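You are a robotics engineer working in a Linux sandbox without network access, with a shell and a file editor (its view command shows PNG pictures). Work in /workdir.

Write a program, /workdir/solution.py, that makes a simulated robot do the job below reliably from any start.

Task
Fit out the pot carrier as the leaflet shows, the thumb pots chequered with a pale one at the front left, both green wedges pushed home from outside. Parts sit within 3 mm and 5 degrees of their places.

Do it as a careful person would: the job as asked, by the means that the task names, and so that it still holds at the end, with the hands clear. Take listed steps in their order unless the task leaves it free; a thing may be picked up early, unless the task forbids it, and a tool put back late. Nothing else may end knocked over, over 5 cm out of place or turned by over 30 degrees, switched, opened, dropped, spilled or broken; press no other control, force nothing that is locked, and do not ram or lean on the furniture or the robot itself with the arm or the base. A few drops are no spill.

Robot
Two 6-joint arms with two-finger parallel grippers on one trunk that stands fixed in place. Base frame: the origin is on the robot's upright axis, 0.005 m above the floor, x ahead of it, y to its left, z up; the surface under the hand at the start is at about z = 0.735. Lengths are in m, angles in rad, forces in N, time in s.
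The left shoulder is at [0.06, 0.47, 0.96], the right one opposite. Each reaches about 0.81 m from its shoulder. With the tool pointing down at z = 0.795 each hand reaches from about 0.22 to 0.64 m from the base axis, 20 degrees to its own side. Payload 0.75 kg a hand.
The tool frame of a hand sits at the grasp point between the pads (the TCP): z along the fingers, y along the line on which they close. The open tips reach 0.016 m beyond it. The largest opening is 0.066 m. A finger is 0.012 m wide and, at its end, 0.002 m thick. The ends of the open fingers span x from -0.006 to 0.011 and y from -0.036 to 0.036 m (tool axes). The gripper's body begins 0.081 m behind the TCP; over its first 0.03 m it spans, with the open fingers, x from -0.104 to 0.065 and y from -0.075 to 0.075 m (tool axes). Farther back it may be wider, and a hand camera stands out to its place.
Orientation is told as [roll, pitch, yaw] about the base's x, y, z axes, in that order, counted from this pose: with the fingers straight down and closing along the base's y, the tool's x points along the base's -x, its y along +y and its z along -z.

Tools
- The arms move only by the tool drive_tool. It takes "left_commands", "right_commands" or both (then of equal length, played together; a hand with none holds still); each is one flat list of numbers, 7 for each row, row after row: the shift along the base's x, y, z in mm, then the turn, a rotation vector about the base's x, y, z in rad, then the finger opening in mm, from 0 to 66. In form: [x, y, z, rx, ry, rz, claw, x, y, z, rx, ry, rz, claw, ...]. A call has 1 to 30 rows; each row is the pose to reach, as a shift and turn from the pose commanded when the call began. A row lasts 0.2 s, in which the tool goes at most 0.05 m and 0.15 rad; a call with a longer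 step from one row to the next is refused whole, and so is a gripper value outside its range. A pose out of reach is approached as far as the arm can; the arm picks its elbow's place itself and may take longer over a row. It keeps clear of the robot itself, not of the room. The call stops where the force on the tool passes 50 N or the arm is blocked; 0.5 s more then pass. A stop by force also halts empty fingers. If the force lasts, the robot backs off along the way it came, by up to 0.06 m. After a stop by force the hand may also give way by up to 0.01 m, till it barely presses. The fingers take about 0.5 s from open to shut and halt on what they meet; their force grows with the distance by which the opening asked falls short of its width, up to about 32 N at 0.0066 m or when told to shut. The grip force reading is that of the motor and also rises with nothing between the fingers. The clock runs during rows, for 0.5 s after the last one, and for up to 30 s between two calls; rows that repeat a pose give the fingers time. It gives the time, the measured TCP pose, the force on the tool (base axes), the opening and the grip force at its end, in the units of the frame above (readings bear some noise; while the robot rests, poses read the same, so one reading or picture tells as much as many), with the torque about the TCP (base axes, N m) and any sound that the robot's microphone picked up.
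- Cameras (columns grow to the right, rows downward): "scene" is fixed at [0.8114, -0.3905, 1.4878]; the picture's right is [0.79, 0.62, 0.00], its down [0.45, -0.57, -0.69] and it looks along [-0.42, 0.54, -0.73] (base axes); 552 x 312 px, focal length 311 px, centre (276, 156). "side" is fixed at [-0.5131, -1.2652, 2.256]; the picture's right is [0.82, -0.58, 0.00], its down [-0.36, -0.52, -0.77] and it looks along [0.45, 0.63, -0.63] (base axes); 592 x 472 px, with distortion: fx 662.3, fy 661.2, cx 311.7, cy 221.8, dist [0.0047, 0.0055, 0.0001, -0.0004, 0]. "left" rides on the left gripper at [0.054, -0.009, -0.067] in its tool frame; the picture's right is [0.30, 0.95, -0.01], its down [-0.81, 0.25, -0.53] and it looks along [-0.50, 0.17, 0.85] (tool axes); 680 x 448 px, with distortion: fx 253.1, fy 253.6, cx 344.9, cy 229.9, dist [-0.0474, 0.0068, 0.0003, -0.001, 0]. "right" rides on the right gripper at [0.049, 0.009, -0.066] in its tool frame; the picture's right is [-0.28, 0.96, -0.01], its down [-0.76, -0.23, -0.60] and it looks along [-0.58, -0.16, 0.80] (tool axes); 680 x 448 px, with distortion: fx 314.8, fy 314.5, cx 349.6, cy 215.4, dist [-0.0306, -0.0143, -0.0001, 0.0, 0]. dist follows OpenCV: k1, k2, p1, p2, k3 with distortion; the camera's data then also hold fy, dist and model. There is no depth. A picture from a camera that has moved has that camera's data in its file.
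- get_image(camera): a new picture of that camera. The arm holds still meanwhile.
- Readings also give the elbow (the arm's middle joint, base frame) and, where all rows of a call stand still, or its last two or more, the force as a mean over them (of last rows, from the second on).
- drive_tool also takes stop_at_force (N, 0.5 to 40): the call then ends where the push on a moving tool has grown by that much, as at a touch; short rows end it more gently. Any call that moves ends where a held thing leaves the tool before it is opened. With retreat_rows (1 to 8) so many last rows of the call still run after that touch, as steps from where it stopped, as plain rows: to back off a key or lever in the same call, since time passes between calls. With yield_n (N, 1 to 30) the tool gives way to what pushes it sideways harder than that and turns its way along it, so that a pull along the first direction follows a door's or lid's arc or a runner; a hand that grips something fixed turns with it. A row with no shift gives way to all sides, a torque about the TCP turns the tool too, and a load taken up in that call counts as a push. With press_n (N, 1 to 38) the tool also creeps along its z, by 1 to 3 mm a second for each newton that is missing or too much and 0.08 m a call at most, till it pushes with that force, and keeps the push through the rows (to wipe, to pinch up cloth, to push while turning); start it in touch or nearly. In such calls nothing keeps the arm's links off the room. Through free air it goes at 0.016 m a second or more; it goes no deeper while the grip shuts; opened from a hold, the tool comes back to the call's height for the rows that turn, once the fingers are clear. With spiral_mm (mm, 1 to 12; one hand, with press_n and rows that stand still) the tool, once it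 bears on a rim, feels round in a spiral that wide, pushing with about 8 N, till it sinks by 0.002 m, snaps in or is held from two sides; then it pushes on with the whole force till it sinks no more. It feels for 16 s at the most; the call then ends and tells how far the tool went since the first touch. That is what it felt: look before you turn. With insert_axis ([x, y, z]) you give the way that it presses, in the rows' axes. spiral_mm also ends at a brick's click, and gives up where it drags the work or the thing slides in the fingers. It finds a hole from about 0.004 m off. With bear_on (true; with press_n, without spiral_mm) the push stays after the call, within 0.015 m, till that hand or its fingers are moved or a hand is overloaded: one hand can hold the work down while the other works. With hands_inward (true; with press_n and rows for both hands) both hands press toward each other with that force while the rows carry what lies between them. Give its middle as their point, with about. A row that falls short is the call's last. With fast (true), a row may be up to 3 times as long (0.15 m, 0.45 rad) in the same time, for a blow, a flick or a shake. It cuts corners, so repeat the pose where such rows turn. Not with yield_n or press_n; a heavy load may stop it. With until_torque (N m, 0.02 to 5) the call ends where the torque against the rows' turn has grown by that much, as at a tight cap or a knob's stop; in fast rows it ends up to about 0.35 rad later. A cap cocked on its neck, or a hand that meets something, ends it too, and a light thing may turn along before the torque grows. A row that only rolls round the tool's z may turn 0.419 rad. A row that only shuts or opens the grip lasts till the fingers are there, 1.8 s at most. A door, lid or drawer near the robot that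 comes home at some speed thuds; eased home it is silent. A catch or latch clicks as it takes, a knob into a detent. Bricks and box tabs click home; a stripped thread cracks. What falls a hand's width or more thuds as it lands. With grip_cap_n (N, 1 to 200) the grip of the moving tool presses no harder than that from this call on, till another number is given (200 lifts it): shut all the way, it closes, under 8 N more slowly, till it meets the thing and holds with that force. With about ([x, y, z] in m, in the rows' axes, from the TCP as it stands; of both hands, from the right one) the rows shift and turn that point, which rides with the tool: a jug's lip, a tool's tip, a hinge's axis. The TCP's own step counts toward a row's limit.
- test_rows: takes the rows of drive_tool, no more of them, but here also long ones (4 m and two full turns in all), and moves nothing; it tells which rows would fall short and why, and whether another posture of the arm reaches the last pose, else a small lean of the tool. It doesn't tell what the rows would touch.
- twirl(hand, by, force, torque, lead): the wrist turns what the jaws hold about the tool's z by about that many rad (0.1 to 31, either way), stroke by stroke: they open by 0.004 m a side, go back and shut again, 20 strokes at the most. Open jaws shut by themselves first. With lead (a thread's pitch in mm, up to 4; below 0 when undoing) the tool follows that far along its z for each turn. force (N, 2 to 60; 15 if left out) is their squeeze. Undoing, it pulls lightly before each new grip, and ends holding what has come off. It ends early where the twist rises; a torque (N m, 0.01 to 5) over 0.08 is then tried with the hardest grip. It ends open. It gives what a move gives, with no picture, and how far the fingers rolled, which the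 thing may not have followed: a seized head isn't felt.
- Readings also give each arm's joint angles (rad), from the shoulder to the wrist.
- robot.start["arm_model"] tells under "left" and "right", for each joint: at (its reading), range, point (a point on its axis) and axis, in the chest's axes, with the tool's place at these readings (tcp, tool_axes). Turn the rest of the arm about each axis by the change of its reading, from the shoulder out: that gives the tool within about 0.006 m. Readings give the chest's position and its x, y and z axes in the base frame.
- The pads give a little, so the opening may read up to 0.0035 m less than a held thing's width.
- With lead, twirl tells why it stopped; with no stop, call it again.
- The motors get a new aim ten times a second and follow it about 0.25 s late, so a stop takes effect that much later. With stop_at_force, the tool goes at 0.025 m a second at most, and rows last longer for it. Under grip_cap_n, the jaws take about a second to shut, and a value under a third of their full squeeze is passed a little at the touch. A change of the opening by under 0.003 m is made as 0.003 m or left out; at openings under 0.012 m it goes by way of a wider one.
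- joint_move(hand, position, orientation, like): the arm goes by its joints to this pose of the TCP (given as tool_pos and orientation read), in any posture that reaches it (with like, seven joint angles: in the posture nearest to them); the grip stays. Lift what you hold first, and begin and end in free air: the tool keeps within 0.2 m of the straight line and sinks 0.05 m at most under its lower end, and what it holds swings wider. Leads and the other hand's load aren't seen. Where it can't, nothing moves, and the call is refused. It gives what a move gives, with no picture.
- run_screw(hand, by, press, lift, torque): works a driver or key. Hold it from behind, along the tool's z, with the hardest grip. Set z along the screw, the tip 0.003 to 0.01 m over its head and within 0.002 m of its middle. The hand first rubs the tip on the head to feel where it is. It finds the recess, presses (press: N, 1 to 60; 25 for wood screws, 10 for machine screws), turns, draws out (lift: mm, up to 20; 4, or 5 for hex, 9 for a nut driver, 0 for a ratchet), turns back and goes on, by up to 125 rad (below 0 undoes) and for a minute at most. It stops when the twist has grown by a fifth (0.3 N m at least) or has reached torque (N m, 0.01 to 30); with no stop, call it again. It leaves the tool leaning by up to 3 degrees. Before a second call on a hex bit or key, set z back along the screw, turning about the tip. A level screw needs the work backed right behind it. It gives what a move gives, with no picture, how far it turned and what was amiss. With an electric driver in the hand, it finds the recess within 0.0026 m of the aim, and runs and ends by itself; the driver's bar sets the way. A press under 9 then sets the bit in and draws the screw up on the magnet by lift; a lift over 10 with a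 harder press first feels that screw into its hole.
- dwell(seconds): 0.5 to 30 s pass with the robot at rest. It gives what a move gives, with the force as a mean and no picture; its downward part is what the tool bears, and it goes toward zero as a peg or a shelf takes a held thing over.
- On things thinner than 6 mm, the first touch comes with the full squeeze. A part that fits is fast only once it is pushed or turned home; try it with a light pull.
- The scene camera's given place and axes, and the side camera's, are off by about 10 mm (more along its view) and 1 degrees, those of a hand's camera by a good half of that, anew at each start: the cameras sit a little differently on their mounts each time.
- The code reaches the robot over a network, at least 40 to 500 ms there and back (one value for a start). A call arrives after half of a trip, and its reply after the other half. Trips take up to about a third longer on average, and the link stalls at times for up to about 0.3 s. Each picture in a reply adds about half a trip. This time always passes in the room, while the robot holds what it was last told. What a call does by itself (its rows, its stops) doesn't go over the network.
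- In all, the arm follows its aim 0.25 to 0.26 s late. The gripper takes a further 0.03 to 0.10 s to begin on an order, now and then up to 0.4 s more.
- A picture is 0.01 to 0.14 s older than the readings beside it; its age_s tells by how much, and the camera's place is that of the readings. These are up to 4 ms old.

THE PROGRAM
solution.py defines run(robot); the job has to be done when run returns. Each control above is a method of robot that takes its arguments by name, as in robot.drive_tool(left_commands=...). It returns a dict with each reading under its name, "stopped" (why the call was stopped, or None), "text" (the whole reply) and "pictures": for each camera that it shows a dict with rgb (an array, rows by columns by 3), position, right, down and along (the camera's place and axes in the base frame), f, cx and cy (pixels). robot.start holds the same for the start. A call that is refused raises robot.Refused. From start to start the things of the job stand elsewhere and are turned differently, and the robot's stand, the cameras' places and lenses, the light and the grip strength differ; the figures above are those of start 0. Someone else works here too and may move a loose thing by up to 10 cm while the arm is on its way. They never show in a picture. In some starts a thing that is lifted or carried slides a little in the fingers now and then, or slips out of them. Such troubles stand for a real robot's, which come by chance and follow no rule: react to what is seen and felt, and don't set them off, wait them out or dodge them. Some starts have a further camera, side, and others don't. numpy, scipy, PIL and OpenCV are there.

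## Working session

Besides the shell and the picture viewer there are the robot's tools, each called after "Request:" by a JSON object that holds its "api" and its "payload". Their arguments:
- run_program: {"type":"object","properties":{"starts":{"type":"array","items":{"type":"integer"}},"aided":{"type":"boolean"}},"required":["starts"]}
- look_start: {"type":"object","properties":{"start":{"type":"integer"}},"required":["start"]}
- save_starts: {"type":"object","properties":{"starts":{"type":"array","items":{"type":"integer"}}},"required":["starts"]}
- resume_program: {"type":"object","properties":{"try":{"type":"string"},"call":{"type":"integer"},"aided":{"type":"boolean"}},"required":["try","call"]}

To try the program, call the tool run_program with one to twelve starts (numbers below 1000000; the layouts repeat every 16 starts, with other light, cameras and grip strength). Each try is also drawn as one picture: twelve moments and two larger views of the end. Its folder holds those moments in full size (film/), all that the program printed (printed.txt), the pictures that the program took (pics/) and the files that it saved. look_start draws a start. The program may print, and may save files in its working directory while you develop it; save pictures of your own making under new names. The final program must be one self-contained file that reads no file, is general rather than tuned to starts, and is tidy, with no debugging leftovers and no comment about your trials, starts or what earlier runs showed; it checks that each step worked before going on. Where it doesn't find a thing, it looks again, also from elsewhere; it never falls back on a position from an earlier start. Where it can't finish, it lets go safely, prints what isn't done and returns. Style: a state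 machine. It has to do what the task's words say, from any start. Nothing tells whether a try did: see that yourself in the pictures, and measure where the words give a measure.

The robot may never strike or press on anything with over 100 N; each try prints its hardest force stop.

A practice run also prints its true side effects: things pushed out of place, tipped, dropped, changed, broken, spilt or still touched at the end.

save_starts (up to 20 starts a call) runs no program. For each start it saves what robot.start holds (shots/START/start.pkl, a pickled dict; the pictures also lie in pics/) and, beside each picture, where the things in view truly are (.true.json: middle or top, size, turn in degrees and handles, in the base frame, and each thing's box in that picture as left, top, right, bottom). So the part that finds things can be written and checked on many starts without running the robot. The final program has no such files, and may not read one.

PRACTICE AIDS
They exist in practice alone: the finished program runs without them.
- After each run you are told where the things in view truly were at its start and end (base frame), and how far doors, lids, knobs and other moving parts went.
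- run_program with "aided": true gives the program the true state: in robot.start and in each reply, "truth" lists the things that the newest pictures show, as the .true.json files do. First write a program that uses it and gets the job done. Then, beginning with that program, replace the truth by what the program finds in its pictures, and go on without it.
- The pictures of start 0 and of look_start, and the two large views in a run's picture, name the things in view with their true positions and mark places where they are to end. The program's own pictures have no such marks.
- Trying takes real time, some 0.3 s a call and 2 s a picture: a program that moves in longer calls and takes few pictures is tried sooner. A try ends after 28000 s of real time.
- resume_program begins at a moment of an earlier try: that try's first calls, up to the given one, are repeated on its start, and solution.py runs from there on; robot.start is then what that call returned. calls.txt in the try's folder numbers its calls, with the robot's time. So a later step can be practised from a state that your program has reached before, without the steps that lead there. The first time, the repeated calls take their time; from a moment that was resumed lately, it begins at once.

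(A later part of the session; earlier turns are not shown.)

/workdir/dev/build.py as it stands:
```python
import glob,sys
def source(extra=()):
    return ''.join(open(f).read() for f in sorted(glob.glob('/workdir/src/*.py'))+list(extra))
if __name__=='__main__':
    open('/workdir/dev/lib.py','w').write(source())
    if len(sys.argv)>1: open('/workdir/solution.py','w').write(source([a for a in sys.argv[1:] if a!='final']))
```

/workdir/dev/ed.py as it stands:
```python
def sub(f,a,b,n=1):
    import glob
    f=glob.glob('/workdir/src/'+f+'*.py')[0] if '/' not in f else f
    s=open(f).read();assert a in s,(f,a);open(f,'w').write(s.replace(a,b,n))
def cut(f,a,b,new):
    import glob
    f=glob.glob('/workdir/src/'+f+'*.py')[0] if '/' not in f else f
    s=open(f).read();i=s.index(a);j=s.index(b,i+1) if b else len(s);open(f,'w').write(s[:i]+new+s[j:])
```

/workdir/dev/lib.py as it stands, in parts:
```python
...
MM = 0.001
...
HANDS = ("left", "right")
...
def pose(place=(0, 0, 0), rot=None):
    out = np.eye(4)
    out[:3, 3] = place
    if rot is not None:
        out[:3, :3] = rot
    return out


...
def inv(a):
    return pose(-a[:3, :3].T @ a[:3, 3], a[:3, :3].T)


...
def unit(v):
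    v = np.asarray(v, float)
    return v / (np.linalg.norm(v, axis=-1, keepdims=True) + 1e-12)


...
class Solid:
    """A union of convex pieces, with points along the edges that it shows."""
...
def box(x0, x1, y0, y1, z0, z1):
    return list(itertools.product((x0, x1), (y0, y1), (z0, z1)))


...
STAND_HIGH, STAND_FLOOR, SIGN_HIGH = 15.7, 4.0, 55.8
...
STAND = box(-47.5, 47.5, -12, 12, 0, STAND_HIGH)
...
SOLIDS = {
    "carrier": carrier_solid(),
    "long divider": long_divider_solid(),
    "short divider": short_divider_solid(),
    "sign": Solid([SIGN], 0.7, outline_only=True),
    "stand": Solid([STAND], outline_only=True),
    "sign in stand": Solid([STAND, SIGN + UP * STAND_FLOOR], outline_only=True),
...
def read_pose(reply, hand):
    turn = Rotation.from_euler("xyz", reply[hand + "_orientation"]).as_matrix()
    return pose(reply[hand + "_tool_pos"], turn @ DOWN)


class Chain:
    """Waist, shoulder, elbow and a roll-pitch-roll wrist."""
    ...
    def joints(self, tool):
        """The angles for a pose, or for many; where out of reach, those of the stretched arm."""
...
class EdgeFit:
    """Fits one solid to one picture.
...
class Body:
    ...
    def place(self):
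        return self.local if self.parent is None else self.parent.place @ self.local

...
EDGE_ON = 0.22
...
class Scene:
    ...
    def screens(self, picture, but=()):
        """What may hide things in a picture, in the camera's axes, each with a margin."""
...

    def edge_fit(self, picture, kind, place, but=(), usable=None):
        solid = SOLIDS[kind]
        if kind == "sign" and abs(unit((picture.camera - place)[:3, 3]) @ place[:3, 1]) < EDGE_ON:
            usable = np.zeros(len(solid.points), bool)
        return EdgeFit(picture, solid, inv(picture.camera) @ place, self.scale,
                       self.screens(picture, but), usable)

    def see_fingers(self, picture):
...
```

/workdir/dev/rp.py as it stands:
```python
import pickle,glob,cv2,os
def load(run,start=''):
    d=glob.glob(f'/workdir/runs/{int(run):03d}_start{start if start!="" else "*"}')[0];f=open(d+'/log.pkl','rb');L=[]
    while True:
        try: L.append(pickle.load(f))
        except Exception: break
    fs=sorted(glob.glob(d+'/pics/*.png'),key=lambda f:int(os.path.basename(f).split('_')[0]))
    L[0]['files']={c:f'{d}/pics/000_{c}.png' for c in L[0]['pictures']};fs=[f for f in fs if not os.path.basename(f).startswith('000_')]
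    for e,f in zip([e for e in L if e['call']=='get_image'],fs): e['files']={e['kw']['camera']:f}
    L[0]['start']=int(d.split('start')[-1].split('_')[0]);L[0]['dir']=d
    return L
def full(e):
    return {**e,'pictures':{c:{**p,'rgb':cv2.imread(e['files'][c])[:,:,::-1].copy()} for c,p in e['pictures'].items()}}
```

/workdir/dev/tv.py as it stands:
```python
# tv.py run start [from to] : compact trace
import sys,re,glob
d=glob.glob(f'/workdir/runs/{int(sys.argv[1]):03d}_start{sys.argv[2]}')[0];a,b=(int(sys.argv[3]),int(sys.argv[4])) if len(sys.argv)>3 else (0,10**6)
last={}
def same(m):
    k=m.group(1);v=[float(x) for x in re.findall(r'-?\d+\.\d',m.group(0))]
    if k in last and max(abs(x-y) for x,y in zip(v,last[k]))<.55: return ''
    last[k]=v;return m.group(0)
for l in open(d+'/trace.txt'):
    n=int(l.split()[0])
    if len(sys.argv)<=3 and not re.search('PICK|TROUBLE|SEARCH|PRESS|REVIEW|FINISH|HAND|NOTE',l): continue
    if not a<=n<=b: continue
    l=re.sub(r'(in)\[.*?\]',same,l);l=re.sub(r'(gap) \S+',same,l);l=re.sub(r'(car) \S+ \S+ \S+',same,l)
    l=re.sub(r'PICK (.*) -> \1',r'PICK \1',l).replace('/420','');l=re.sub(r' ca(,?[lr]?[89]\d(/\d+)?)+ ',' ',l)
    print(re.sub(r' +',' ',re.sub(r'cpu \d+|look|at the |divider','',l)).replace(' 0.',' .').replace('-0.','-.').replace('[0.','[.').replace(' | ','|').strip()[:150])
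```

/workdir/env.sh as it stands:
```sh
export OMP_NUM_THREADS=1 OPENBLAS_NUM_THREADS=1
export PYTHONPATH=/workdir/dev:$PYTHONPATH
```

View /workdir/v/a.png

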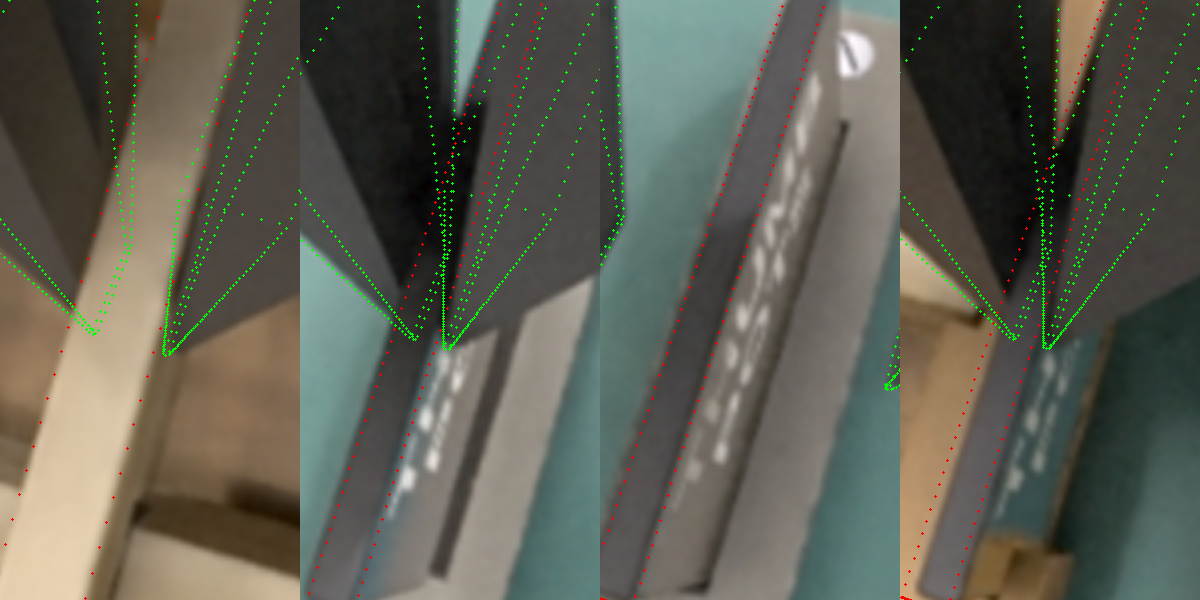

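```bash
cd /workdir && . env.sh && python3 - <<'E'
from ed import *
sub('b_','''    "stand": Solid([STAND]''','''    "sign's top": Solid([box(-30, 30, -1.95, 1.95, SIGN_HIGH - 0.2, SIGN_HIGH)], 0.7, outline_only=True),
    "stand": Solid([STAND]''')
sub('d_','''    def edge_fit(self, picture, kind, place, but=(), usable=None):
        solid = SOLIDS[kind]
        if kind == "sign" and abs(unit((picture.camera - place)[:3, 3]) @ place[:3, 1]) < EDGE_ON:
            usable = np.zeros(len(solid.points), bool)
        return EdgeFit(picture, solid, inv(picture.camera) @ place, self.scale,
                       self.screens(picture, but), usable)
''','''    def edge_fit(self, picture, kind, place, but=()):
        """Seen edge on, the sign's faces act as mirrors, and only its top can be told."""
        if kind == "sign" and abs(unit((picture.camera - place)[:3, 3]) @ place[:3, 1]) < EDGE_ON:
            kind = "sign's top"
        return EdgeFit(picture, SOLIDS[kind], inv(picture.camera) @ place, self.scale,
                       self.screens(picture, but))
''')
E
grep -n "edge_fit(" src/*.py | grep usable; python3 dev/tv.py 12 34 156 215 | cut -c1-130;  python3 dev/tv.py 12 34 343 408 | cut -c1-130
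```

```text
src/e_search.py:137:                    holder = scene.edge_fit(picture, "carrier", way, usable=on_holder)
156 l shl100/391,r79/141 [-.3 .6 -.1|.1 .3 -.1] car 471.5 218.5 -118.2
156 CHOOSE
156 PICK right short left at [.38 .586 .747] x -26 tilt 20 slack 0 open 34
161 l sh100/305 tool[56.6 8.1 -165.0|.4 -.4 -.2]
162 GRIP
163 l sh96 tool[9.7 .1 -29.6|-.1 -.5 .2]
165 l sh96/413 tool[.9 -1.4 -.6|-.3 -.2 -.3]
166 LIFT
168 l sh92/211 [257.3 -338.4 30.5|-.8 -.4 -37.3] in[-1.2 .1 .8|-.3 .3 .1] gap 6.8
168 CARRY
170 moved sh [-1.8 .2 -3. ] [.3 5.9 .2]
170 l sh89/229 [28.1 -5.0 153.9|-1.8 6.0 1.5] in[-1.1 .1 1.3|-.0 -5.6 .0]
175 l shl84/225,r85/293 [16.2 -1.3 42.6|-.6 -1.2 1.4] in[-1.4 .2 1.0|.1 -4.5 -.2]
175 ENTER
178 l shl86/223,r87/279 [3.1 -2.8 42.5|.1 .5 .4]
181 moved ca [-.3 -3.1 -. ] [-. -. -1.1]
181 moved sh [ 1. -.2 .9] [-.1 -3.1 -.1]
181 l shl83/215,r86/306 [13.3 -1.8 31.0|-.8 -6.9 1.3] in[-1.5 .2 .7|-.0 -1.5 -.3] car 468.9 220.7 -119.3
184 moved sh [ 7.3 -.3 12.3] [ -.2 -18.6 -.1]
184 l shl70/203,r84/215 [10.7 -1.7 35.5|-1.0 -22.5 .2] in[.8 .1 -2.2|-.3 17.2 -.3]
187 moved sh [ 3.3 -.1 11.2] [ -. -17.1 -.2]
187 l shl82/211,r82/262 [2.5 -.9 22.5|-.4 -19.1 -1.1] in[-.8 .1 -5.2|-.4 34.6 -.2]
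190 l ca!l7/296,r17 sh!l14/239,r13/293 [-5.9 11.7 28.3|2.6 1.3 4.4] gap 8.6
193 l ca!l10/367,r20 sh!l16/232,r30/290 [-1.9 5.2 32.4|.6 .5 .3] gap 7.6
193 TROUBLE the short can't be seen against the carrier
193 RECOVER
198 moved ca [-12.6 -8.7 .1] [ -. .1 -11.8]
198 moved sh [3. .2 .8] [ .3 -2.6 -. ]
198 l sh87/224 [-12.5 -1.7 161.3|-3.7 -6.8 4.8] in[1.3 .1 -5.5|-.2 37.1 -.1] gap 6.8 car 467.2 235.4 -130.9
198 CARRY
198 NOTE aside
200 l sh77/232 [5.8 .0 175.2|1.5 -.8 .1]
202 l sh82/232 [-1.0 1.1 17.4|-.0 .2 -.6]
202 ENTER
204 l sh89/232 [2.2 .7 3.5|.2 -.0 -.1] in[1.1 .0 -5.4|-.1 36.5 .1]
206 l sh90/232 [.1 -.4 -.0|-.5 -.2 .1]
206 RELEASE
209 CHECK
210 l sh95/329 [-.8 .5 -.0|-.2 -.2 .1]
210 CHOOSE
210 PICK right short left at [.6 .459 .747] x 26 tilt 20 slack 0 open 34
213 moved sh [-.2 1.5 -.4] [ 3. -. -.1]
213 l lo!47/45 sh100/312 tool[57.0 5.8 -155.8|4.1 -1.7 .8]
214 GRIP
215 l sh85 tool[10.3 1.0 -31.4|1.1 -.7 -.0]
343 l po86 [1.0 .3 -.1|.3 -.2 .7] car 469.3 233.2 -131.0
343 CHOOSE
343 PICK pale pot 3 front left at [ .325 -.112 .747] x 0 tilt 30 slack 0 open 66
346 l po91/315 tool[63.5 1.8 -109.3|.6 -2.2 -.1]
347 GRIP
348 l po90 tool[12.2 -.4 -23.6|.6 -.7 -.8]
350 l po85 tool[-.2 .8 -.4|.2 .2 -.4]
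351 LIFT
353 l po85 [324.0 146.9 29.5|.2 .1 -61.2] in[.9 .1 -.6|.1 -.1 .7] gap 39.6
353 CARRY
356 moved po [ .3 .1 10.3] [ 3. -.5 .8]
356 l ca79/162 po86 [-26.8 -15.6 217.3|-3.5 -1.8 9.5] in[3.7 -.0 -10.8|.0 2.9 -.3] gap 38.2
358 l po85 [18.5 17.9 41.9|.6 4.3 -9.0]
358 ENTER
360 moved ca [ 4.6 -17.2 .3] [-. .1 -.1]
360 l ca77/351 po!26 [10.7 -12.9 6.8|-.5 .1 -1.7] car 453.3 240.8 -131.1
362 moved ca [ 1.5 -15. . ] [. . .5]
362 l ca73/293 po!24 [2.3 -14.7 -2.8|.1 -.2 -1.0] gap 37.4 car 441.1 249.5 -130.5
362 TROUBLE the pot can't be seen against the carrier
362 RECOVER
365 l ha!25/305 lo!0/99 po!24 sh!0/107 [-.6 -18.2 167.9|2.3 .2 -1.1] car 440.4 249.7 -130.6
365 CARRY
367 l ha!12/251 lo!0/91 po!24 po!53/46 sh!0/107 [.7 -1.2 174.4|.2 -.2 -.1]
369 l po!27 [-.0 4.4 51.1|-.3 -.4 .2]
369 TROUBLE the pot can't be seen against the carrier
369 RECOVER
372 l ca77/91 ha!17/243 lo!0/64 po!26 po!63/46 sh!0/110 [-.5 3.4 169.5|-.1 .0 -.0]
372 CARRY
372 NOTE aside
374 l ha!2/96 po!25 [-1.4 -2.3 172.9|-2.6 2.1 .6]
376 l po!21 [-3.1 -5.8 17.8|-1.1 -.3 -.9]
376 ENTER
378 l po!20 [-.4 -.8 4.8|-.2 -.3 -.3]
380 l po!21 [-.2 .3 -1.4|.3 .0 -.1]
380 RELEASE
383 CHECK
384 l po!25 [-.6 -.3 -1.4|.1 .2 .0]
384 CHOOSE
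384 PICK pale pot 3 front left at [.539 .141 .746] x 0 tilt 20 slack 0 open 66
387 l ha!1/127 po!30/314 tool[46.2 -1.0 -120.9|.6 .4 -.6]
389 l ha!4/86 po!18 tool[61.6 -48.0 -59.1|-.3 -37.2 -65.9]
391 l po!27 tool[16.5 -31.0 -110.5|11.0 -12.5 -142.8]
391 TROUBLE the pot is no longer where it was
391 RECOVER
392 CHOOSE
392 SEARCH
394 l
396 l ha!28/208
398 l ha!18/318
400 l
400 CHOOSE
400 PICK pale pot 3 front left at [.662 .122 .747] x 0 tilt 30 slack 0 open 66
403 l po!54/338 tool[39.9 -6.2 -115.5|-.0 -3.4 .1]
405 l po!49/402 tool[4.2 -30.8 -111.3|-7.6 .1 -127.9]
407 l po!48 tool[-14.1 10.4 -100.2|-.8 -6.0 105.2]
407 TROUBLE the pot is no longer where it was
407 RECOVER
408 CHOOSE
408 SEARCH
```

```bash
cd /workdir && . env.sh && python3 - <<'E'
from ed import *
sub('d_','place, but=()):\n        """Seen','place, but=(), usable=None):\n        """Seen')
sub('d_','''                       self.screens(picture, but))
''','''                       self.screens(picture, but), usable)
''')
E
python3 dev/build.py; cat > dev/jv.py <<'E'
# jv.py run start from to : joint-space aims and readings
import sys
from rp import *
from lib import *
np.set_printoptions(precision=0,suppress=True,linewidth=200)
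def walk(L):
    ch={h:Chain(L[0],h) for h in HANDS};aim={h:read_pose(L[0],h) for h in HANDS};t=0
    for e in L[1:]:
        if e['call']!='drive_tool': continue
        for h in HANDS:
            if h+'_commands' not in e['kw']: continue
            R=np.reshape(e['kw'][h+'_commands'],(-1,7));A=[aim[h]]+[pose(aim[h][:3,3]+r[:3]*MM,Rotation.from_rotvec(r[3:6]).as_matrix()@aim[h][:3,:3]) for r in R]
            rd=read_pose(e,h);short=bool(e['stopped'] or 'out of reach' in e['text']);aim[h]=rd if short else A[-1]
            yield e,h,ch[h],A,rd,short
if __name__=='__main__':
    L=load(sys.argv[1],sys.argv[2])
    for e,h,c,A,rd,short in walk(L):
        if int(sys.argv[3])<=e['n']<=int(sys.argv[4]):
            q=c.joints(rd);print(e['n'],h[0],len(A)-1,'t%.1f'%e['time'],'q',q*1000,'aim-q',(c.joints(A[-1])-q)*1000,'F',np.array(e[h+'_wrist_force']),e['text'][:150] if short else '')
E
python3 dev/jv.py 12 34 167 192;  python3 dev/jv.py 12 34 352 362
```

```text
167 l 5 t286.8 q [  53.  331. 2061.  452.  922.  912.] aim-q [ -9. -14.  -4.  27. -14. -29.] F [-0.  0. -4.] 
169 l 27 t293.1 q [-657.  808.  734.   -3. 1936. -199.] aim-q [ -1. -20.   0.   4.  -1.  -3.] F [ 7. -6.  1.] 
171 r 30 t300.4 q [1356.  773. 1011. -873.  986. 1280.] aim-q [  2.   9.   5. -14.   7.  25.] F [1. 2. 1.] 
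172 r 3 t301.6 q [ 1355.   874.  1132. -1005.   856.  1506.] aim-q [  2.  15. -12.   2.   8.   3.] F [1. 2. 2.] 
173 l 6 t303.4 q [-650. 1090.  603.  -30. 1891. -178.] aim-q [  2.  10. -31.   1.  15.   3.] F [-8.  6.  0.] 
176 l 9 t306.7 q [-645. 1156.  459.  -28. 1939. -157.] aim-q [ -5.  18. -65.   3.  30.  -5.] F [ 0.  1. -1.] 
179 l 9 t309.9 q [-649. 1190.  470.  -30. 1975. -163.] aim-q [ -6.  46. -75.   5.  25.  -1.] F [-5.  4. 10.] 
182 l 9 t313.1 q [-653. 1117.  616.  -17. 1846. -140.] aim-q [ -7.  45. -28.   5.  14.   1.] F [ 4. -1. 15.] 
185 l 11 t316.5 q [-669.  801. 1220.   19. 1193. -129.] aim-q [ -7.  18. -17.   7.  10. -13.] F [1. 0. 6.] 
188 l 11 t320.0 q [-698.  592. 1588.   64.  679. -287.] aim-q [ 1. 45. -7. 36.  3. 54.] F [-2.  0. 24.] 
191 l 9 t323.1 q [-696.  580. 1592.   82.  705. -218.] aim-q [ 6. 51. -4. 41.  3. 52.] F [-4.  1. 27.] 
352 l 5 t568.1 q [-1034.   866.  1005.  -412.   919. -2183.] aim-q [  5. -37.  -6. -34.  -8.  29.] F [ 0. -1. -4.] 
354 l 30 t574.9 q [-663.  727.  616.    6. 2186. -180.] aim-q [ 53. -14. -27.  67. 141. 336.] F [ 7. -5.  0.] time: 574.9
left_tool_pos: [0.424, 0.187, 1.0274]
left_orientation: [0.079, 0.379, -0.465]
left_wrist_force: [7.1, -5.2, 0.4]
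left_ft_torque: [0.0, 0.
355 l 3 t575.6 q [-648.  723.  633.   19. 2193.  -96.] aim-q [ 36. -13. 131.  48. -50. 240.] F [ 6. -5.  1.] time: 575.6
left_tool_pos: [0.4265, 0.1962, 1.026]
left_orientation: [0.061, 0.403, -0.532]
left_wrist_force: [6.1, -5.0, 1.1]
left_ft_torque: [-0.09,
357 l 11 t578.9 q [-576.  731. 1234.  105. 1649.  317.] aim-q [ -6.  49. -38.  14.  14.  -5.] F [ 1. -1.  1.] 
359 l 10 t581.8 q [-606.  813. 1201.   97. 1584.  141.] aim-q [ -9.  64. -53.   2.  25.  -3.] F [ 4. -1.  6.] 
361 l 9 t584.7 q [-621.  790. 1284.   86. 1536.  102.] aim-q [ -7.  58. -49.  -0.  24.  -4.] F [ 3. -2.  3.] 
```

```bash
cd /workdir && sed -n '/^class Chain/,$p' src/b_parts.py; cat src/g_plan.py
```

```text
class Chain:
    """Waist, shoulder, elbow and a roll-pitch-roll wrist."""

    def __init__(self, start, hand):
        model = start["arm_model"][hand]
        self.shoulder = np.add(start["chest position"], model["point"][1])
        low, high = np.array(model["range"])[[0, 1, 3, 4, 5, 6]].T
        self.low, self.high = low + JOINT_MARGINS, high - JOINT_MARGINS

    def links(self, q):
        """Each joint's axis and a point on it, and the tool's pose."""
        waist = rot_z(q[0])
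        fore = waist @ rot_y(q[1] + q[2])
        rolled = fore @ rot_z(q[3])
        tool = rolled @ rot_y(q[4]) @ rot_z(q[5])
        elbow = self.shoulder + waist @ rot_y(q[1] + UPPER_BEND)[:, 2] * UPPER_ARM
        wrist = elbow + fore[:, 2] * FOREARM
        axes = np.array([UP, waist[:, 1], waist[:, 1], fore[:, 2], rolled[:, 1], tool[:, 2]])
        points = np.array([self.shoulder, self.shoulder, elbow, wrist, wrist, wrist])
        return axes, points, pose(wrist + tool[:, 2] * WRIST_TO_TOOL, tool)

    def tool(self, q):
        return self.links(q)[2]

    def joints(self, tool):
        """The angles for a pose, or for many; where out of reach, those of the stretched arm."""
        x, y, z, place = tool.T[:, :3]
        ahead, left, up = ((place - z * WRIST_TO_TOOL).T - self.shoulder).T
        out, waist = np.hypot(ahead, left), np.arctan2(left, ahead)
        cos_elbow = (out ** 2 + up ** 2 - UPPER_ARM ** 2 - FOREARM ** 2) / (2 * UPPER_ARM * FOREARM)
        elbow = np.arccos(np.clip(cos_elbow, -1, 1))
        upper = (np.arctan2(out, up)
                 - np.arctan2(FOREARM * np.sin(elbow), UPPER_ARM + FOREARM * np.cos(elbow)))
        cos_w, sin_w = np.cos(waist), np.sin(waist)
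        cos_f, sin_f = np.cos(upper + elbow), np.sin(upper + elbow)
        x_on, y_on, z_on = ((v[0] * cos_w + v[1] * sin_w) * sin_f + v[2] * cos_f for v in (x, y, z))
        z_down = (z[0] * cos_w + z[1] * sin_w) * cos_f - z[2] * sin_f
        z_left = z[1] * cos_w - z[0] * sin_w
        return np.array([waist, upper - UPPER_BEND, elbow + UPPER_BEND, np.arctan2(z_left, z_down),
                         np.arctan2(np.hypot(z_left, z_down), z_on), np.arctan2(y_on, -x_on)]).T

    def stretch(self, tool):
        """How far the wrist is from the shoulder."""
        return np.linalg.norm(tool[..., :3, 3] - tool[..., :3, 2] * WRIST_TO_TOOL - self.shoulder,
                              axis=-1)

    def drawn_in(self, tool, most=FULL_STRETCH):
        wrist = tool[:3, 3] - tool[:3, 2] * WRIST_TO_TOOL - self.shoulder
        return shifted(tool, -unit(wrist) * max(0, np.linalg.norm(wrist) - most))

    def strain(self, tool):
        """Zero for an easy pose, more for an awkward one, infinite for one out of reach."""
        stretch, q = self.stretch(tool), self.joints(tool)
        _, shoulder, _, roll, pitch, spin = q.T
        fine = ((stretch > 0.19) & (stretch < FULL_STRETCH - 0.004) & (pitch > 0.25)
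                & (abs(roll) < 2) & ((q > self.low) & (q < self.high)).all(-1))
        excess = [(stretch - 0.55) / 0.04, (shoulder - 1.13) / 0.05, (abs(spin) - 1.7) / 1.2,
                  (0.8 - pitch) / 0.35 * np.sqrt(1 + 2 * abs(roll)), (pitch - 1.8) / 0.3]
        return (np.maximum(excess, 0) ** 2).sum(0) + np.where(fine, 0, np.inf)

    def shapes(self, tool, gap):
        """The fingers, the palm and the forearm."""
        axes, points, _ = self.links(self.joints(tool))
        forearm = np.array([np.cross(axes[2], axes[3]), axes[2], axes[3]]).T
        return finger_shapes(tool, gap) + [Shape(PALM, tool), Shape(LINK, pose(points[2], forearm))]


# ---------------------------------------------------------------- seats, grips and plans

class Seat:
    """Where a part is to be set down: its pose on a parent, and the way in.

    The part comes from the direction `way`. Its gates are the distances from home, in mm of the
    drawings, at which it has to enter a narrow opening.
    """

    def __init__(self, name, kind, parent, home, gates=(), way=UP, pale=None):
        self.name, self.kind, self.parent, self.home = name, kind, parent, home
        self.gates, self.own_way, self.pale = np.array(gates) * MM, np.array(way, float), pale
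        self.entry = max(self.gates, default=(RIM - FLOOR) * MM * (parent.kind == "carrier"))
        self.tight = len(gates) > 0
        self.part, self.tries = None, 0

    @property
    def way(self):
        return self.parent.place[:3, :3] @ self.own_way

    def places(self, scale):
        """All the poses in which the part looks as it should."""
        homes = [self.home @ twin for twin in twins(self.kind)]
        return [self.parent.place @ pose(home[:3, 3] * scale, home[:3, :3]) for home in homes]

    def twin_of(self, place):
        return np.argmax([np.trace((inv(home) @ place)[:3, :3]) for home in self.places(1)])

    def nearest(self, place, scale):
        return self.places(scale)[self.twin_of(place)]


@functools.lru_cache(None)
def twins(kind):
    """The turns that leave a part as it looks."""
    rolled = pose(UP * SOLIDS[kind].high[2], rot_x(np.pi))
    others = {"wedge": [rolled], "handle": [HALF_TURN, rolled, HALF_TURN @ rolled]}
    return [np.eye(4)] + others.get(kind, [HALF_TURN])


def leaflet_steps(carrier):
    """The carrier's seats in the leaflet's order."""
    def seat(name, kind, x, y, z, yaw, *gates, **more):
        return Seat(name, kind, carrier, flat_pose(x * MM, y * MM, z * MM, yaw), gates, **more)

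    seats = [seat("long divider", "long divider", 0, 0, FLOOR, 0, RIM - FLOOR)]
    for name, x in (("middle", 0), ("left", -PITCH), ("right", PITCH)):
        seats.append(seat(name + " short divider", "short divider", x, 0, FLOOR, np.pi / 2,
                          RIM - FLOOR, NOTCH))
    seats.append(seat("sign", "sign", 0, SIGN_SLOT, FLOOR, 0, RIM - FLOOR))
    for pale, column in itertools.product((True, False), range(4)):
        front = (column % 2 == 0) == pale
        name = f"{'pale' if pale else 'dark'} pot {column + 1} at the {'front' if front else 'back'}"
        seats.append(seat(name, "pot", (column - 1.5) * PITCH, PITCH / (-2 if front else 2), FLOOR,
                          0, pale=pale))
    seats.append(seat("handle", "handle", 0, 0, SHOULDER_TOP, 0, TENON_TOP - 1 - SHOULDER_TOP))
    for name, side in (("left", -1), ("right", 1)):
        seats.append(seat(name + " wedge", "wedge", side * (POST_OUT + WEDGE_NECK), 0,
                          SHOULDER_TOP + HANDLE_THICK, np.pi * (side > 0), 27.1, way=(side, 0, 0)))
    return seats


PINCH = np.array([TIP_MIDDLE, 0, TIP - 4]) * MM
AT_PINCH = pose(PINCH)


class Grip:
    """A way to hold a part. The finger ends reach down to `foot` and close along `across`."""

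    def __init__(self, foot, across, tilt, width, cost):
        self.width, self.cost = width, cost + (tilt / (50 * DEG)) ** 2
        self.point = foot + UP * (4 * np.cos(tilt) + 5.3 * abs(np.sin(tilt))) * MM
        along = rot_exp(across * tilt) @ -UP
        rot = np.array([np.cross(across, along), across, along]).T
        self.local = pose(self.point - rot @ PINCH, rot)

    def tool(self, place, slack):
        """The tool's pose where the closing fingers have yet to turn the part by the slack."""
        point, across = apply(place, self.point), place[:3, :3] @ self.local[:3, 1]
        axis = unit(np.cross(UP, across)) if self.width < 0.01 else UP
        return pose(point, rot_exp(axis * slack)) @ pose(-point) @ place @ self.local


def grips_for(kind, scale):
    x_axis, y_axis = np.eye(3)[:2]
    sites = {
        "long divider": [((x, 0, 15), y_axis, 7.8, (x / 45) ** 2)
                         for x in (-80, -42, -20, 20, 42, 80)],
        "short divider": [((x, 0, z), y_axis, 7.8, (x / 45) ** 2 + (z - 15) / 2)
                          for x in (-42, -26, 0, 26, 42) for z in (15, 21.5)],
        "sign": [((x, 0, SIGN_HIGH - 12.5), y_axis, 3.9, (x / 20) ** 2) for x in (-14, 0, 14)],
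        "pot": [((0, 0, POT_RIM - 12), x_axis, 41, 0), ((0, 0, POT_RIM - 12), y_axis, 42, 0)],
        "handle": [((x, 0, 2.5), y_axis, 33.8, (x / 22) ** 2) for x in (-40, -18, 0, 18, 40)],
        "carrier": [((x, 0, TENON_TOP - 13), y_axis, 20, 0) for x in (-134.4, 134.4)],
        "wedge": [((-16, 0, 2.8), y_axis, 19.6, 0)],
    }[kind]
    grips = [Grip(np.array(foot) * MM * scale, across * flip, tilt * DEG, width * MM * scale, cost)
             for foot, across, width, cost in sites
             for flip in (1, -1) for tilt in range(-60, 61, 10)]
    for grip in grips if kind == "wedge" else ():
        lean_over_tenon = max(0, 0.1 - grip.local[0, 2])
        grip.cost += (lean_over_tenon / 0.4) ** 2
    return grips


class Move:
    """One hand takes a part with a grip and sets it into a seat."""

    def __init__(self, hand, part, grip, slack, opening, seat, twin=0):
        self.hand, self.part, self.grip, self.slack = hand, part, grip, slack
        self.opening, self.seat, self.twin = opening, seat, twin
        self.start, self.troubles = part.place, 0

    def shapes(self, scene):
        """The room that the move takes at both of its ends."""
        place, chain = self.seat.places(scene.scale)[self.twin], self.hand.chain
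        return (chain.shapes(self.grip.tool(self.start, self.slack), self.opening)
                + chain.shapes(place @ self.grip.local, self.opening)
                + [scene.shape(self.part, place)])


def rise_of(tool):
    """The steepest way up that stays in the plane between the fingers."""
    return unit(UP - tool[:3, 1] * tool[2, 1])


def table_seat(scene, kind, place):
    local = inv(scene.table.place) @ place
    return Seat("table", kind, scene.table, pose(local[:3, 3] / scene.scale, local[:3, :3]))


def strain_along(hand, tools, way):
    moved = tools.copy()
    moved[..., :3, 3] += way
    return np.maximum(hand.chain.strain(tools), hand.chain.strain(moved))


LET_GO = 0.011
NO_PLAN = (np.inf, None)


class Planner:
    """Weighs the ways to move one part by the arm's posture and by the room that the hand has.

    A hold is a hand with a grip. Movable bodies may be in the way, at a price.
    """

    def __init__(self, scene, part, movable=()):
        self.scene, self.part, self.movable = scene, part, movable
        self.others = scene.shapes([part, *movable])
        self.holds = list(itertools.product(scene.hands.values(), grips_for(part.kind, scene.scale)))

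    def in_the_way(self, shapes):
        return [body for body in self.movable
                if clearance(shapes, [self.scene.shape(body)], 0.008) < 0.008]

    def crowding(self, hand, tool, gap, place, lenient=False):
        scene, own = self.scene, [self.scene.shape(self.part, place)]
        shapes = hand.chain.shapes(tool, gap)
        body = room_for(scene, shapes[2:], self.others + own, 0.025)
        spare = 0.003 * lenient
        if body + spare < 0.005 or clearance(shapes[:2], own, 0.003) + 2 * spare < 0.003:
            return np.inf
        fingers = clearance(shapes[:2], self.others, 0.007)
        lowest = min(shape.corners()[:, 2].min() for shape in shapes[:2])
        if min(fingers - 0.0005, lowest - scene.table_z) + spare < 0:
            return np.inf
        return (((0.025 - body) / 0.01) ** 2 + ((0.007 - fingers) / 0.004) ** 2
                + 30 * scene.ground.risk(shapes[2], scene.table_z)
                + 7 * len(self.in_the_way(shapes + own)))

    def pick(self, hand, grip, slacks):
        """The cost of taking the part where it is, with the best slack and opening."""
        options, place = [], self.part.place
        for slack in np.array(slacks) * DEG:
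            cost = strain_along(hand, grip.tool(place, slack), UP * 0.03) + abs(slack) / (6 * DEG)
            options += [(cost + extra, (slack, min(OPEN, grip.width + 2 * margin * MM)))
                        for margin, extra in ((13, 0), (9, 0.2), (5.5, 0.8), (3.8, 2.5))]
        return cheapest(options, lambda o: self.crowding(hand, grip.tool(place, o[0]), o[1], place))

    def put(self, hand, grip, seat, lenient=False):
        """The cost of setting the part into a seat, and which way round that is best done."""
        places = seat.places(self.scene.scale)
        costs = strain_along(hand, places @ grip.local, seat.way * (seat.entry + 0.012))
        return cheapest(zip(costs, itertools.count()), lambda k: self.crowding(
            hand, places[k] @ grip.local, grip.width + LET_GO, places[k], lenient))

    def picks(self):
        """Cost, slack and opening for each hold that can take the part where it is."""
        loose = self.scene.shape(self.part).corners()[:, 2].min() < self.scene.table_z + 2.3 * MM
        slacks = (0, -10, 10, -20, 20, -28, 28, -36, 36) if loose else (0, -7, 7)
        slacks = (0,) if self.part.kind == "carrier" else slacks
        found = {hold: self.pick(*hold, slacks) for hold in self.holds}
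        return {hold: (cost + hold[1].cost, how) for hold, (cost, how) in found.items() if how}

    def move(self, hold, seat, twin=0):
        return Move(hold[0], self.part, hold[1], *self.picks[hold][1], seat, twin)

    def direct(self, seat):
        """The cost of the best single move into the seat, and that move."""
        put = functools.lru_cache(None)(lambda hold: self.put(*hold, seat))
        options = [(cost, hold) for hold, (cost, _) in self.picks.items()]
        cost, hold = cheapest(options, lambda hold: 1.5 * put(hold)[0])
        return (cost, self.move(hold, seat, put(hold)[1])) if hold else NO_PLAN

    def free_places(self):
        """Poses at which the part may stand on bare table."""
        scene, ground = self.scene, self.scene.ground
        room = ground.room(self.others)
        places = np.array([flat_pose(x, y, scene.table_z, yaw)
                           for x, y in ground.spots[::2, ::2][room[::2, ::2] > 0.025]
                           for yaw in np.arange(0, 2 * np.pi, np.pi / 8)]).reshape(-1, 4, 4)
        outline = self.part.solid.outline[::3] * scene.scale
        spare = room[ground.cells(outline @ places[:, :2, :3].transpose(0, 2, 1)
                                  + places[:, None, :2, 3])].min(1)
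        return places[spare > 0.012], (0.02 / spare[spare > 0.012]) ** 2

    def best_stop(self, *stages, keep_off=()):
        """The best pose on the table for a hold of each stage: cost, pose and the first hold.

        A stage gives the cost so far for each of its holds.
        """
        places, bounds = self.free_places()
        bounds += 2 * np.linalg.norm((places - self.part.place)[:, :2, 3], axis=1)
        tables = []
        for costs in stages:
            holds = sorted(costs, key=costs.get)[:20]
            table = np.array([costs[hand, grip] + strain_along(hand, places @ grip.local, UP * 0.03)
                              for hand, grip in holds]).reshape(len(holds), len(places))
            bounds += table.min(0, initial=np.inf)
            tables.append((holds, table))

        def chosen(k):
            for holds, table in tables:
                options = [(table[h, k] - table[:, k].min(), holds[h])
                           for h in np.argsort(table[:, k])[:3]]
                yield cheapest(options, lambda hold: self.crowding(
                    hold[0], places[k] @ hold[1].local, min(OPEN, hold[1].width + 0.02), places[k]))

        def further_cost(k):
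            if clearance([self.scene.shape(self.part, places[k])], keep_off, 0.04) < 0.04:
                return np.inf
            return sum(cost for cost, _ in chosen(k))

        cost, k = cheapest([(bounds[k], k) for k in np.argsort(bounds)[:1500]], further_cost)
        if k is None:
            return np.inf, None, None
        return cost, table_seat(self.scene, self.part.kind, places[k]), next(chosen(k))[1]

    def onto_table(self, *later_stages, keep_off=()):
        firsts = {hold: cost for hold, (cost, _) in self.picks.items()}
        cost, stop, hold = self.best_stop(firsts, *later_stages, keep_off=keep_off)
        return (cost + 2.5, self.move(hold, stop)) if stop else NO_PLAN

    def puts(self, seat):
        return {hold: 1.5 * self.put(*hold, seat)[0] + hold[1].cost for hold in self.holds}

    def by_way_of_table(self, seat):
        """The cost of the best pair of moves with a stop on the table, and the first of them."""
        return self.onto_table(self.puts(seat)) if self.picks else NO_PLAN


def best_of(plans):
    return min(plans, key=lambda plan: plan[0], default=NO_PLAN)


def plan_transfer(scene, parts, seat, movable=()):
    planners = [Planner(scene, part, movable) for part in parts]
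    best = best_of(planner.direct(seat) for planner in planners)
    if best[0] > 7:
        easiest = min(planners, key=lambda planner: best_of(planner.picks.values())[0])
        best = best_of([best, easiest.by_way_of_table(seat)])
    return best


def plan_clearing(scene, parts, seat):
    """A move that takes a pot out of the way of one of these parts."""
    movable = [pot for pot in scene.of_kind("pot") if pot.parent is scene.table and pot not in parts]
    cost, wanted = plan_transfer(scene, parts, seat, movable) if movable else NO_PLAN
    if wanted is None:
        return NO_PLAN
    room = wanted.shapes(scene)
    more, move = best_of(Planner(scene, pot).onto_table(keep_off=room)
                         for pot in Planner(scene, wanted.part, movable).in_the_way(room))
    return cost + max(0, more - 7), move


def plan_slides(scene, carrier, places):
    """For each pose that the carrier is free to slide to, the cost and the move."""
    planner, here = Planner(scene, carrier), scene.shape(carrier)
    others = [scene.shape(body) for body in scene.bodies if carrier not in (body, body.parent)]
    bare = (scene.ground.room([]) > 0.012) | scene.ground.under(here)
    least = clearance([here], others, 0.008) - 0.001

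    def is_free(place):
        shape = scene.shape(carrier, place)
        return bare[scene.ground.under(shape)].all() and clearance([shape], others, least) >= least

    for place in places:
        cost, hold = best_of((cost + hand.chain.strain(place @ grip.local), (hand, grip))
                             for (hand, grip), (cost, _) in planner.picks.items())
        if cost < np.inf and all(is_free(between(carrier.place, place, k / 5)) for k in range(1, 6)):
            way = offset(carrier.place, place)
            yield (cost + 4 + (np.hypot(*way[:2]) / 0.04) ** 2 + (way[5] / (15 * DEG)) ** 2,
                   planner.move(hold, table_seat(scene, "carrier", place)))


def plan_fetching(scene, parts, seat):
    """A slide of the carrier that brings the seat within reach."""
    carrier = seat.parent
    towed = max((-1, 1), key=lambda end: carrier.place[1, 0] * carrier.place[1, 3] * end)
    pivot = pose((-0.05 * towed, 0, 0))
    options = plan_slides(scene, carrier, [
        carrier.place @ pivot @ flat_pose(far * towed, 0, 0, turn * DEG) @ inv(pivot)
        for far in (-0.03, 0, 0.03, 0.06, 0.09) for turn in (-16, -8, 0, 8, 16) if far or turn])

    def after(option, rest_of_cost):
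        cost, move = option
        with scene.supposing(carrier, move.seat.places(scene.scale)[0]):
            return cost + rest_of_cost(), move

    likeliest = sorted(options, key=lambda option: after(
        option, lambda: min(Planner(scene, parts[0]).puts(seat).values()))[0])[:4]
    return best_of(after(option, lambda: plan_transfer(scene, parts, seat)[0]) for option in likeliest)


def plan_move(scene, parts, seat):
    """The cost of bringing one of these parts to the seat, and the next move toward that."""
    best = NO_PLAN
    for plan in (plan_transfer, plan_clearing, plan_fetching):
        if best[0] > 12:
            best = best_of([best, plan(scene, parts, seat)])
    return best
```

```bash
cd /workdir && . env.sh && cat dev/t_plan.py | head -24; cat dev/why.py; python3 dev/tv.py 12 39 527 547; ls runs/012_start39/scene05*
```

```text
from tr import *
import os
def from_plain(s,d):
    sc=Scene(pickle.load(open(f'/workdir/shots/{s%16}/start.pkl','rb')));sc.scale=d['scale'];sc.table.local=d['table'];g=sc.ground;g.height=d['ground']['height'].astype(float);g.wall=d['ground']['wall'];g.seen_past=d['ground']['seen_past']
    for k,T,par,sh,seat in d['bodies']: b=sc.add(k,T,doubt(1,1),sc.of_kind(par)[0] if sc.of_kind(par) else None);b.shades=sh;b.seat=seat
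    for n,h in d['hands'].items(): H=sc.hands[n];H.errors=h['errors'];H.gap=h['gap'];H.camera.local=h['mount'];H.table_hue=h['hue'];sc.set_reading(H,h['read'])
    return sc
def scene_for(s):
    if os.path.exists(f'/workdir/scenes/plain{s}.pkl'): return from_plain(s,pickle.load(open(f'/workdir/scenes/plain{s}.pkl','rb')))
    sc=Scene(pickle.load(open(f'/workdir/shots/{s}/start.pkl','rb')))
    if os.path.exists(f'/workdir/scenes/scene{s}.pkl'):
        H=sc.hands;sc=pickle.load(open(f'/workdir/scenes/scene{s}.pkl','rb'));sc.trunk=Shape(TRUNK,pose((0,0,.96)));sc.ground.find_wall()
        for n in H: sc.hands[n].chain=H[n].chain
        for b in sc.bodies: sc.ground.account_for(sc.shape(b),.02*(b.kind in SLATS))
        return sc
    TL,sc.scale=truth(s);sc.table.local[2,3]=[t for t in TL if t[0]=='carrier'][0][1][2,3]
    for k,T,n in TL:
        if T[2,3]<sc.table_z+.002: T[2,3]=sc.table_z
        sc.add(k,T,doubt(1,1)).shades=[float(n[0]=='p')]
    g=sc.ground;g.wall[3]=-.64;g.height[(g.spots[...,0]>.2)&(g.spots[...,1]<.64)&(g.spots[...,1]>-.3)]=0
    return sc
if __name__=='__main__':
  for s in map(int,sys.argv[1:]):
    sc=scene_for(s);C=sc.of_kind('carrier')[0];t=time.time();o='';sh=[np.median(b.shades) for b in sc.of_kind('pot')];mid=(max(sh)+min(sh))/2
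from t_plan import *
def why(sc,part,slacks=(0,-5,5,-10,10,15,-15,-20,20,-28,28,-36,36),top=6):
    pl=Planner(sc,part);R=[]
    for h in sc.hands.values():
        for g in pl.grips:
            for s in slacks:
                T=part.place@g.slack(s*DEG);c=pl.strain(h,T,UP*.03)
                if c<99:
                  for mg in (.0055,.007,.009,.013):
                    sh=h.chain.shapes(T,min(OPEN,g.width+2*mg));own=[sc.shape(part)]
                    r=np.array([room_for(sc,sh[2:],pl.others+own,.025)-.005,clearance(sh[:2],own,.02)-.003,clearance(sh[:2],pl.others,.02)-.0005])/MM
                    R.append((r.min(),h.name,(g.point/MM).round(),g.local[:3,2].round(2),g.local[2,0].round(2),s,mg,round(c,1),r.round(1)))
    for r in sorted(R,key=lambda r:-r[0])[:top]: print(*r[1:])
if __name__=='__main__':
  for s,k,x,y in ((5,'short divider',.6,.16),(14,'pot',.655,-.015),(1,'pot',.645,-.01)):
    sc=scene_for(s);b=min(sc.of_kind(k),key=lambda b:np.hypot(*(b.place[:2,3]-(x,y))));C=sc.of_kind('carrier')[0];print(s,b.place[:3,3].round(3),(offset(C.place,b.place)*1000).round())
    if s==14: sc.bodies=[o for o in sc.bodies if o.kind!='pot' or o is b]
    why(sc,b)
527 l po90/169 po86/272 po89/216 po89/296 po91/279 po94/239 po86/288 po88/240 [.5 -.7 -.2|-.1 -.1 -.1] car 483.9 160.2 -91.0
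527 CHOOSE
527 PICK handle -> table left at [.484 .16 .745] x -124 tilt 0 slack 0 open 45
529 l tool[-2.4 .5 -48.8|2.0 -.8 .5]
530 GRIP
531 l tool[-.4 -.8 -30.4|.4 .0 .4]
533 l tool[.0 -1.1 -.4|.3 .0 .4]
534 SLIDE
536 l [18.8 -3.7 -.1|.0 -.0 3.8] car 484.8 171.8 -95.2
538 l [3.6 -3.5 -.1|.0 -.0 -.7] car 487.4 186.5 -99.7
543 l [3.3 -3.8 -.1|.0 -.0 -.7]
543 CHOOSE
543 REVIEW
545 l po93/232 po89/248 po87/262 po90/295 po86/303 po91/298 po88/250 po84/246 [3.4 -3.8 -.1|.0 -.0 -.7]
547 l po88/164 po91/244 po80/187 po94/207 po89/267 po92/212 po91/355 po87/187 si99/60 [3.5 -3.8 -.1|.0 -.0 -.7]
547 CHOOSE
547 NOTE skip handle
547 CHOOSE
547 PICK left wedge left at [.327 .163 .745] x -15 tilt 0 slack 0 open 44
runs/012_start39/scene0522.pkl
runs/012_start39/scene0527.pkl
runs/012_start39/scene0543.pkl
runs/012_start39/scene0547.pkl
```

```bash
cd /workdir && . env.sh && python3 dev/ov.py 12 39 525,531,545,547 0.9 2
```

```text
(no output)
```

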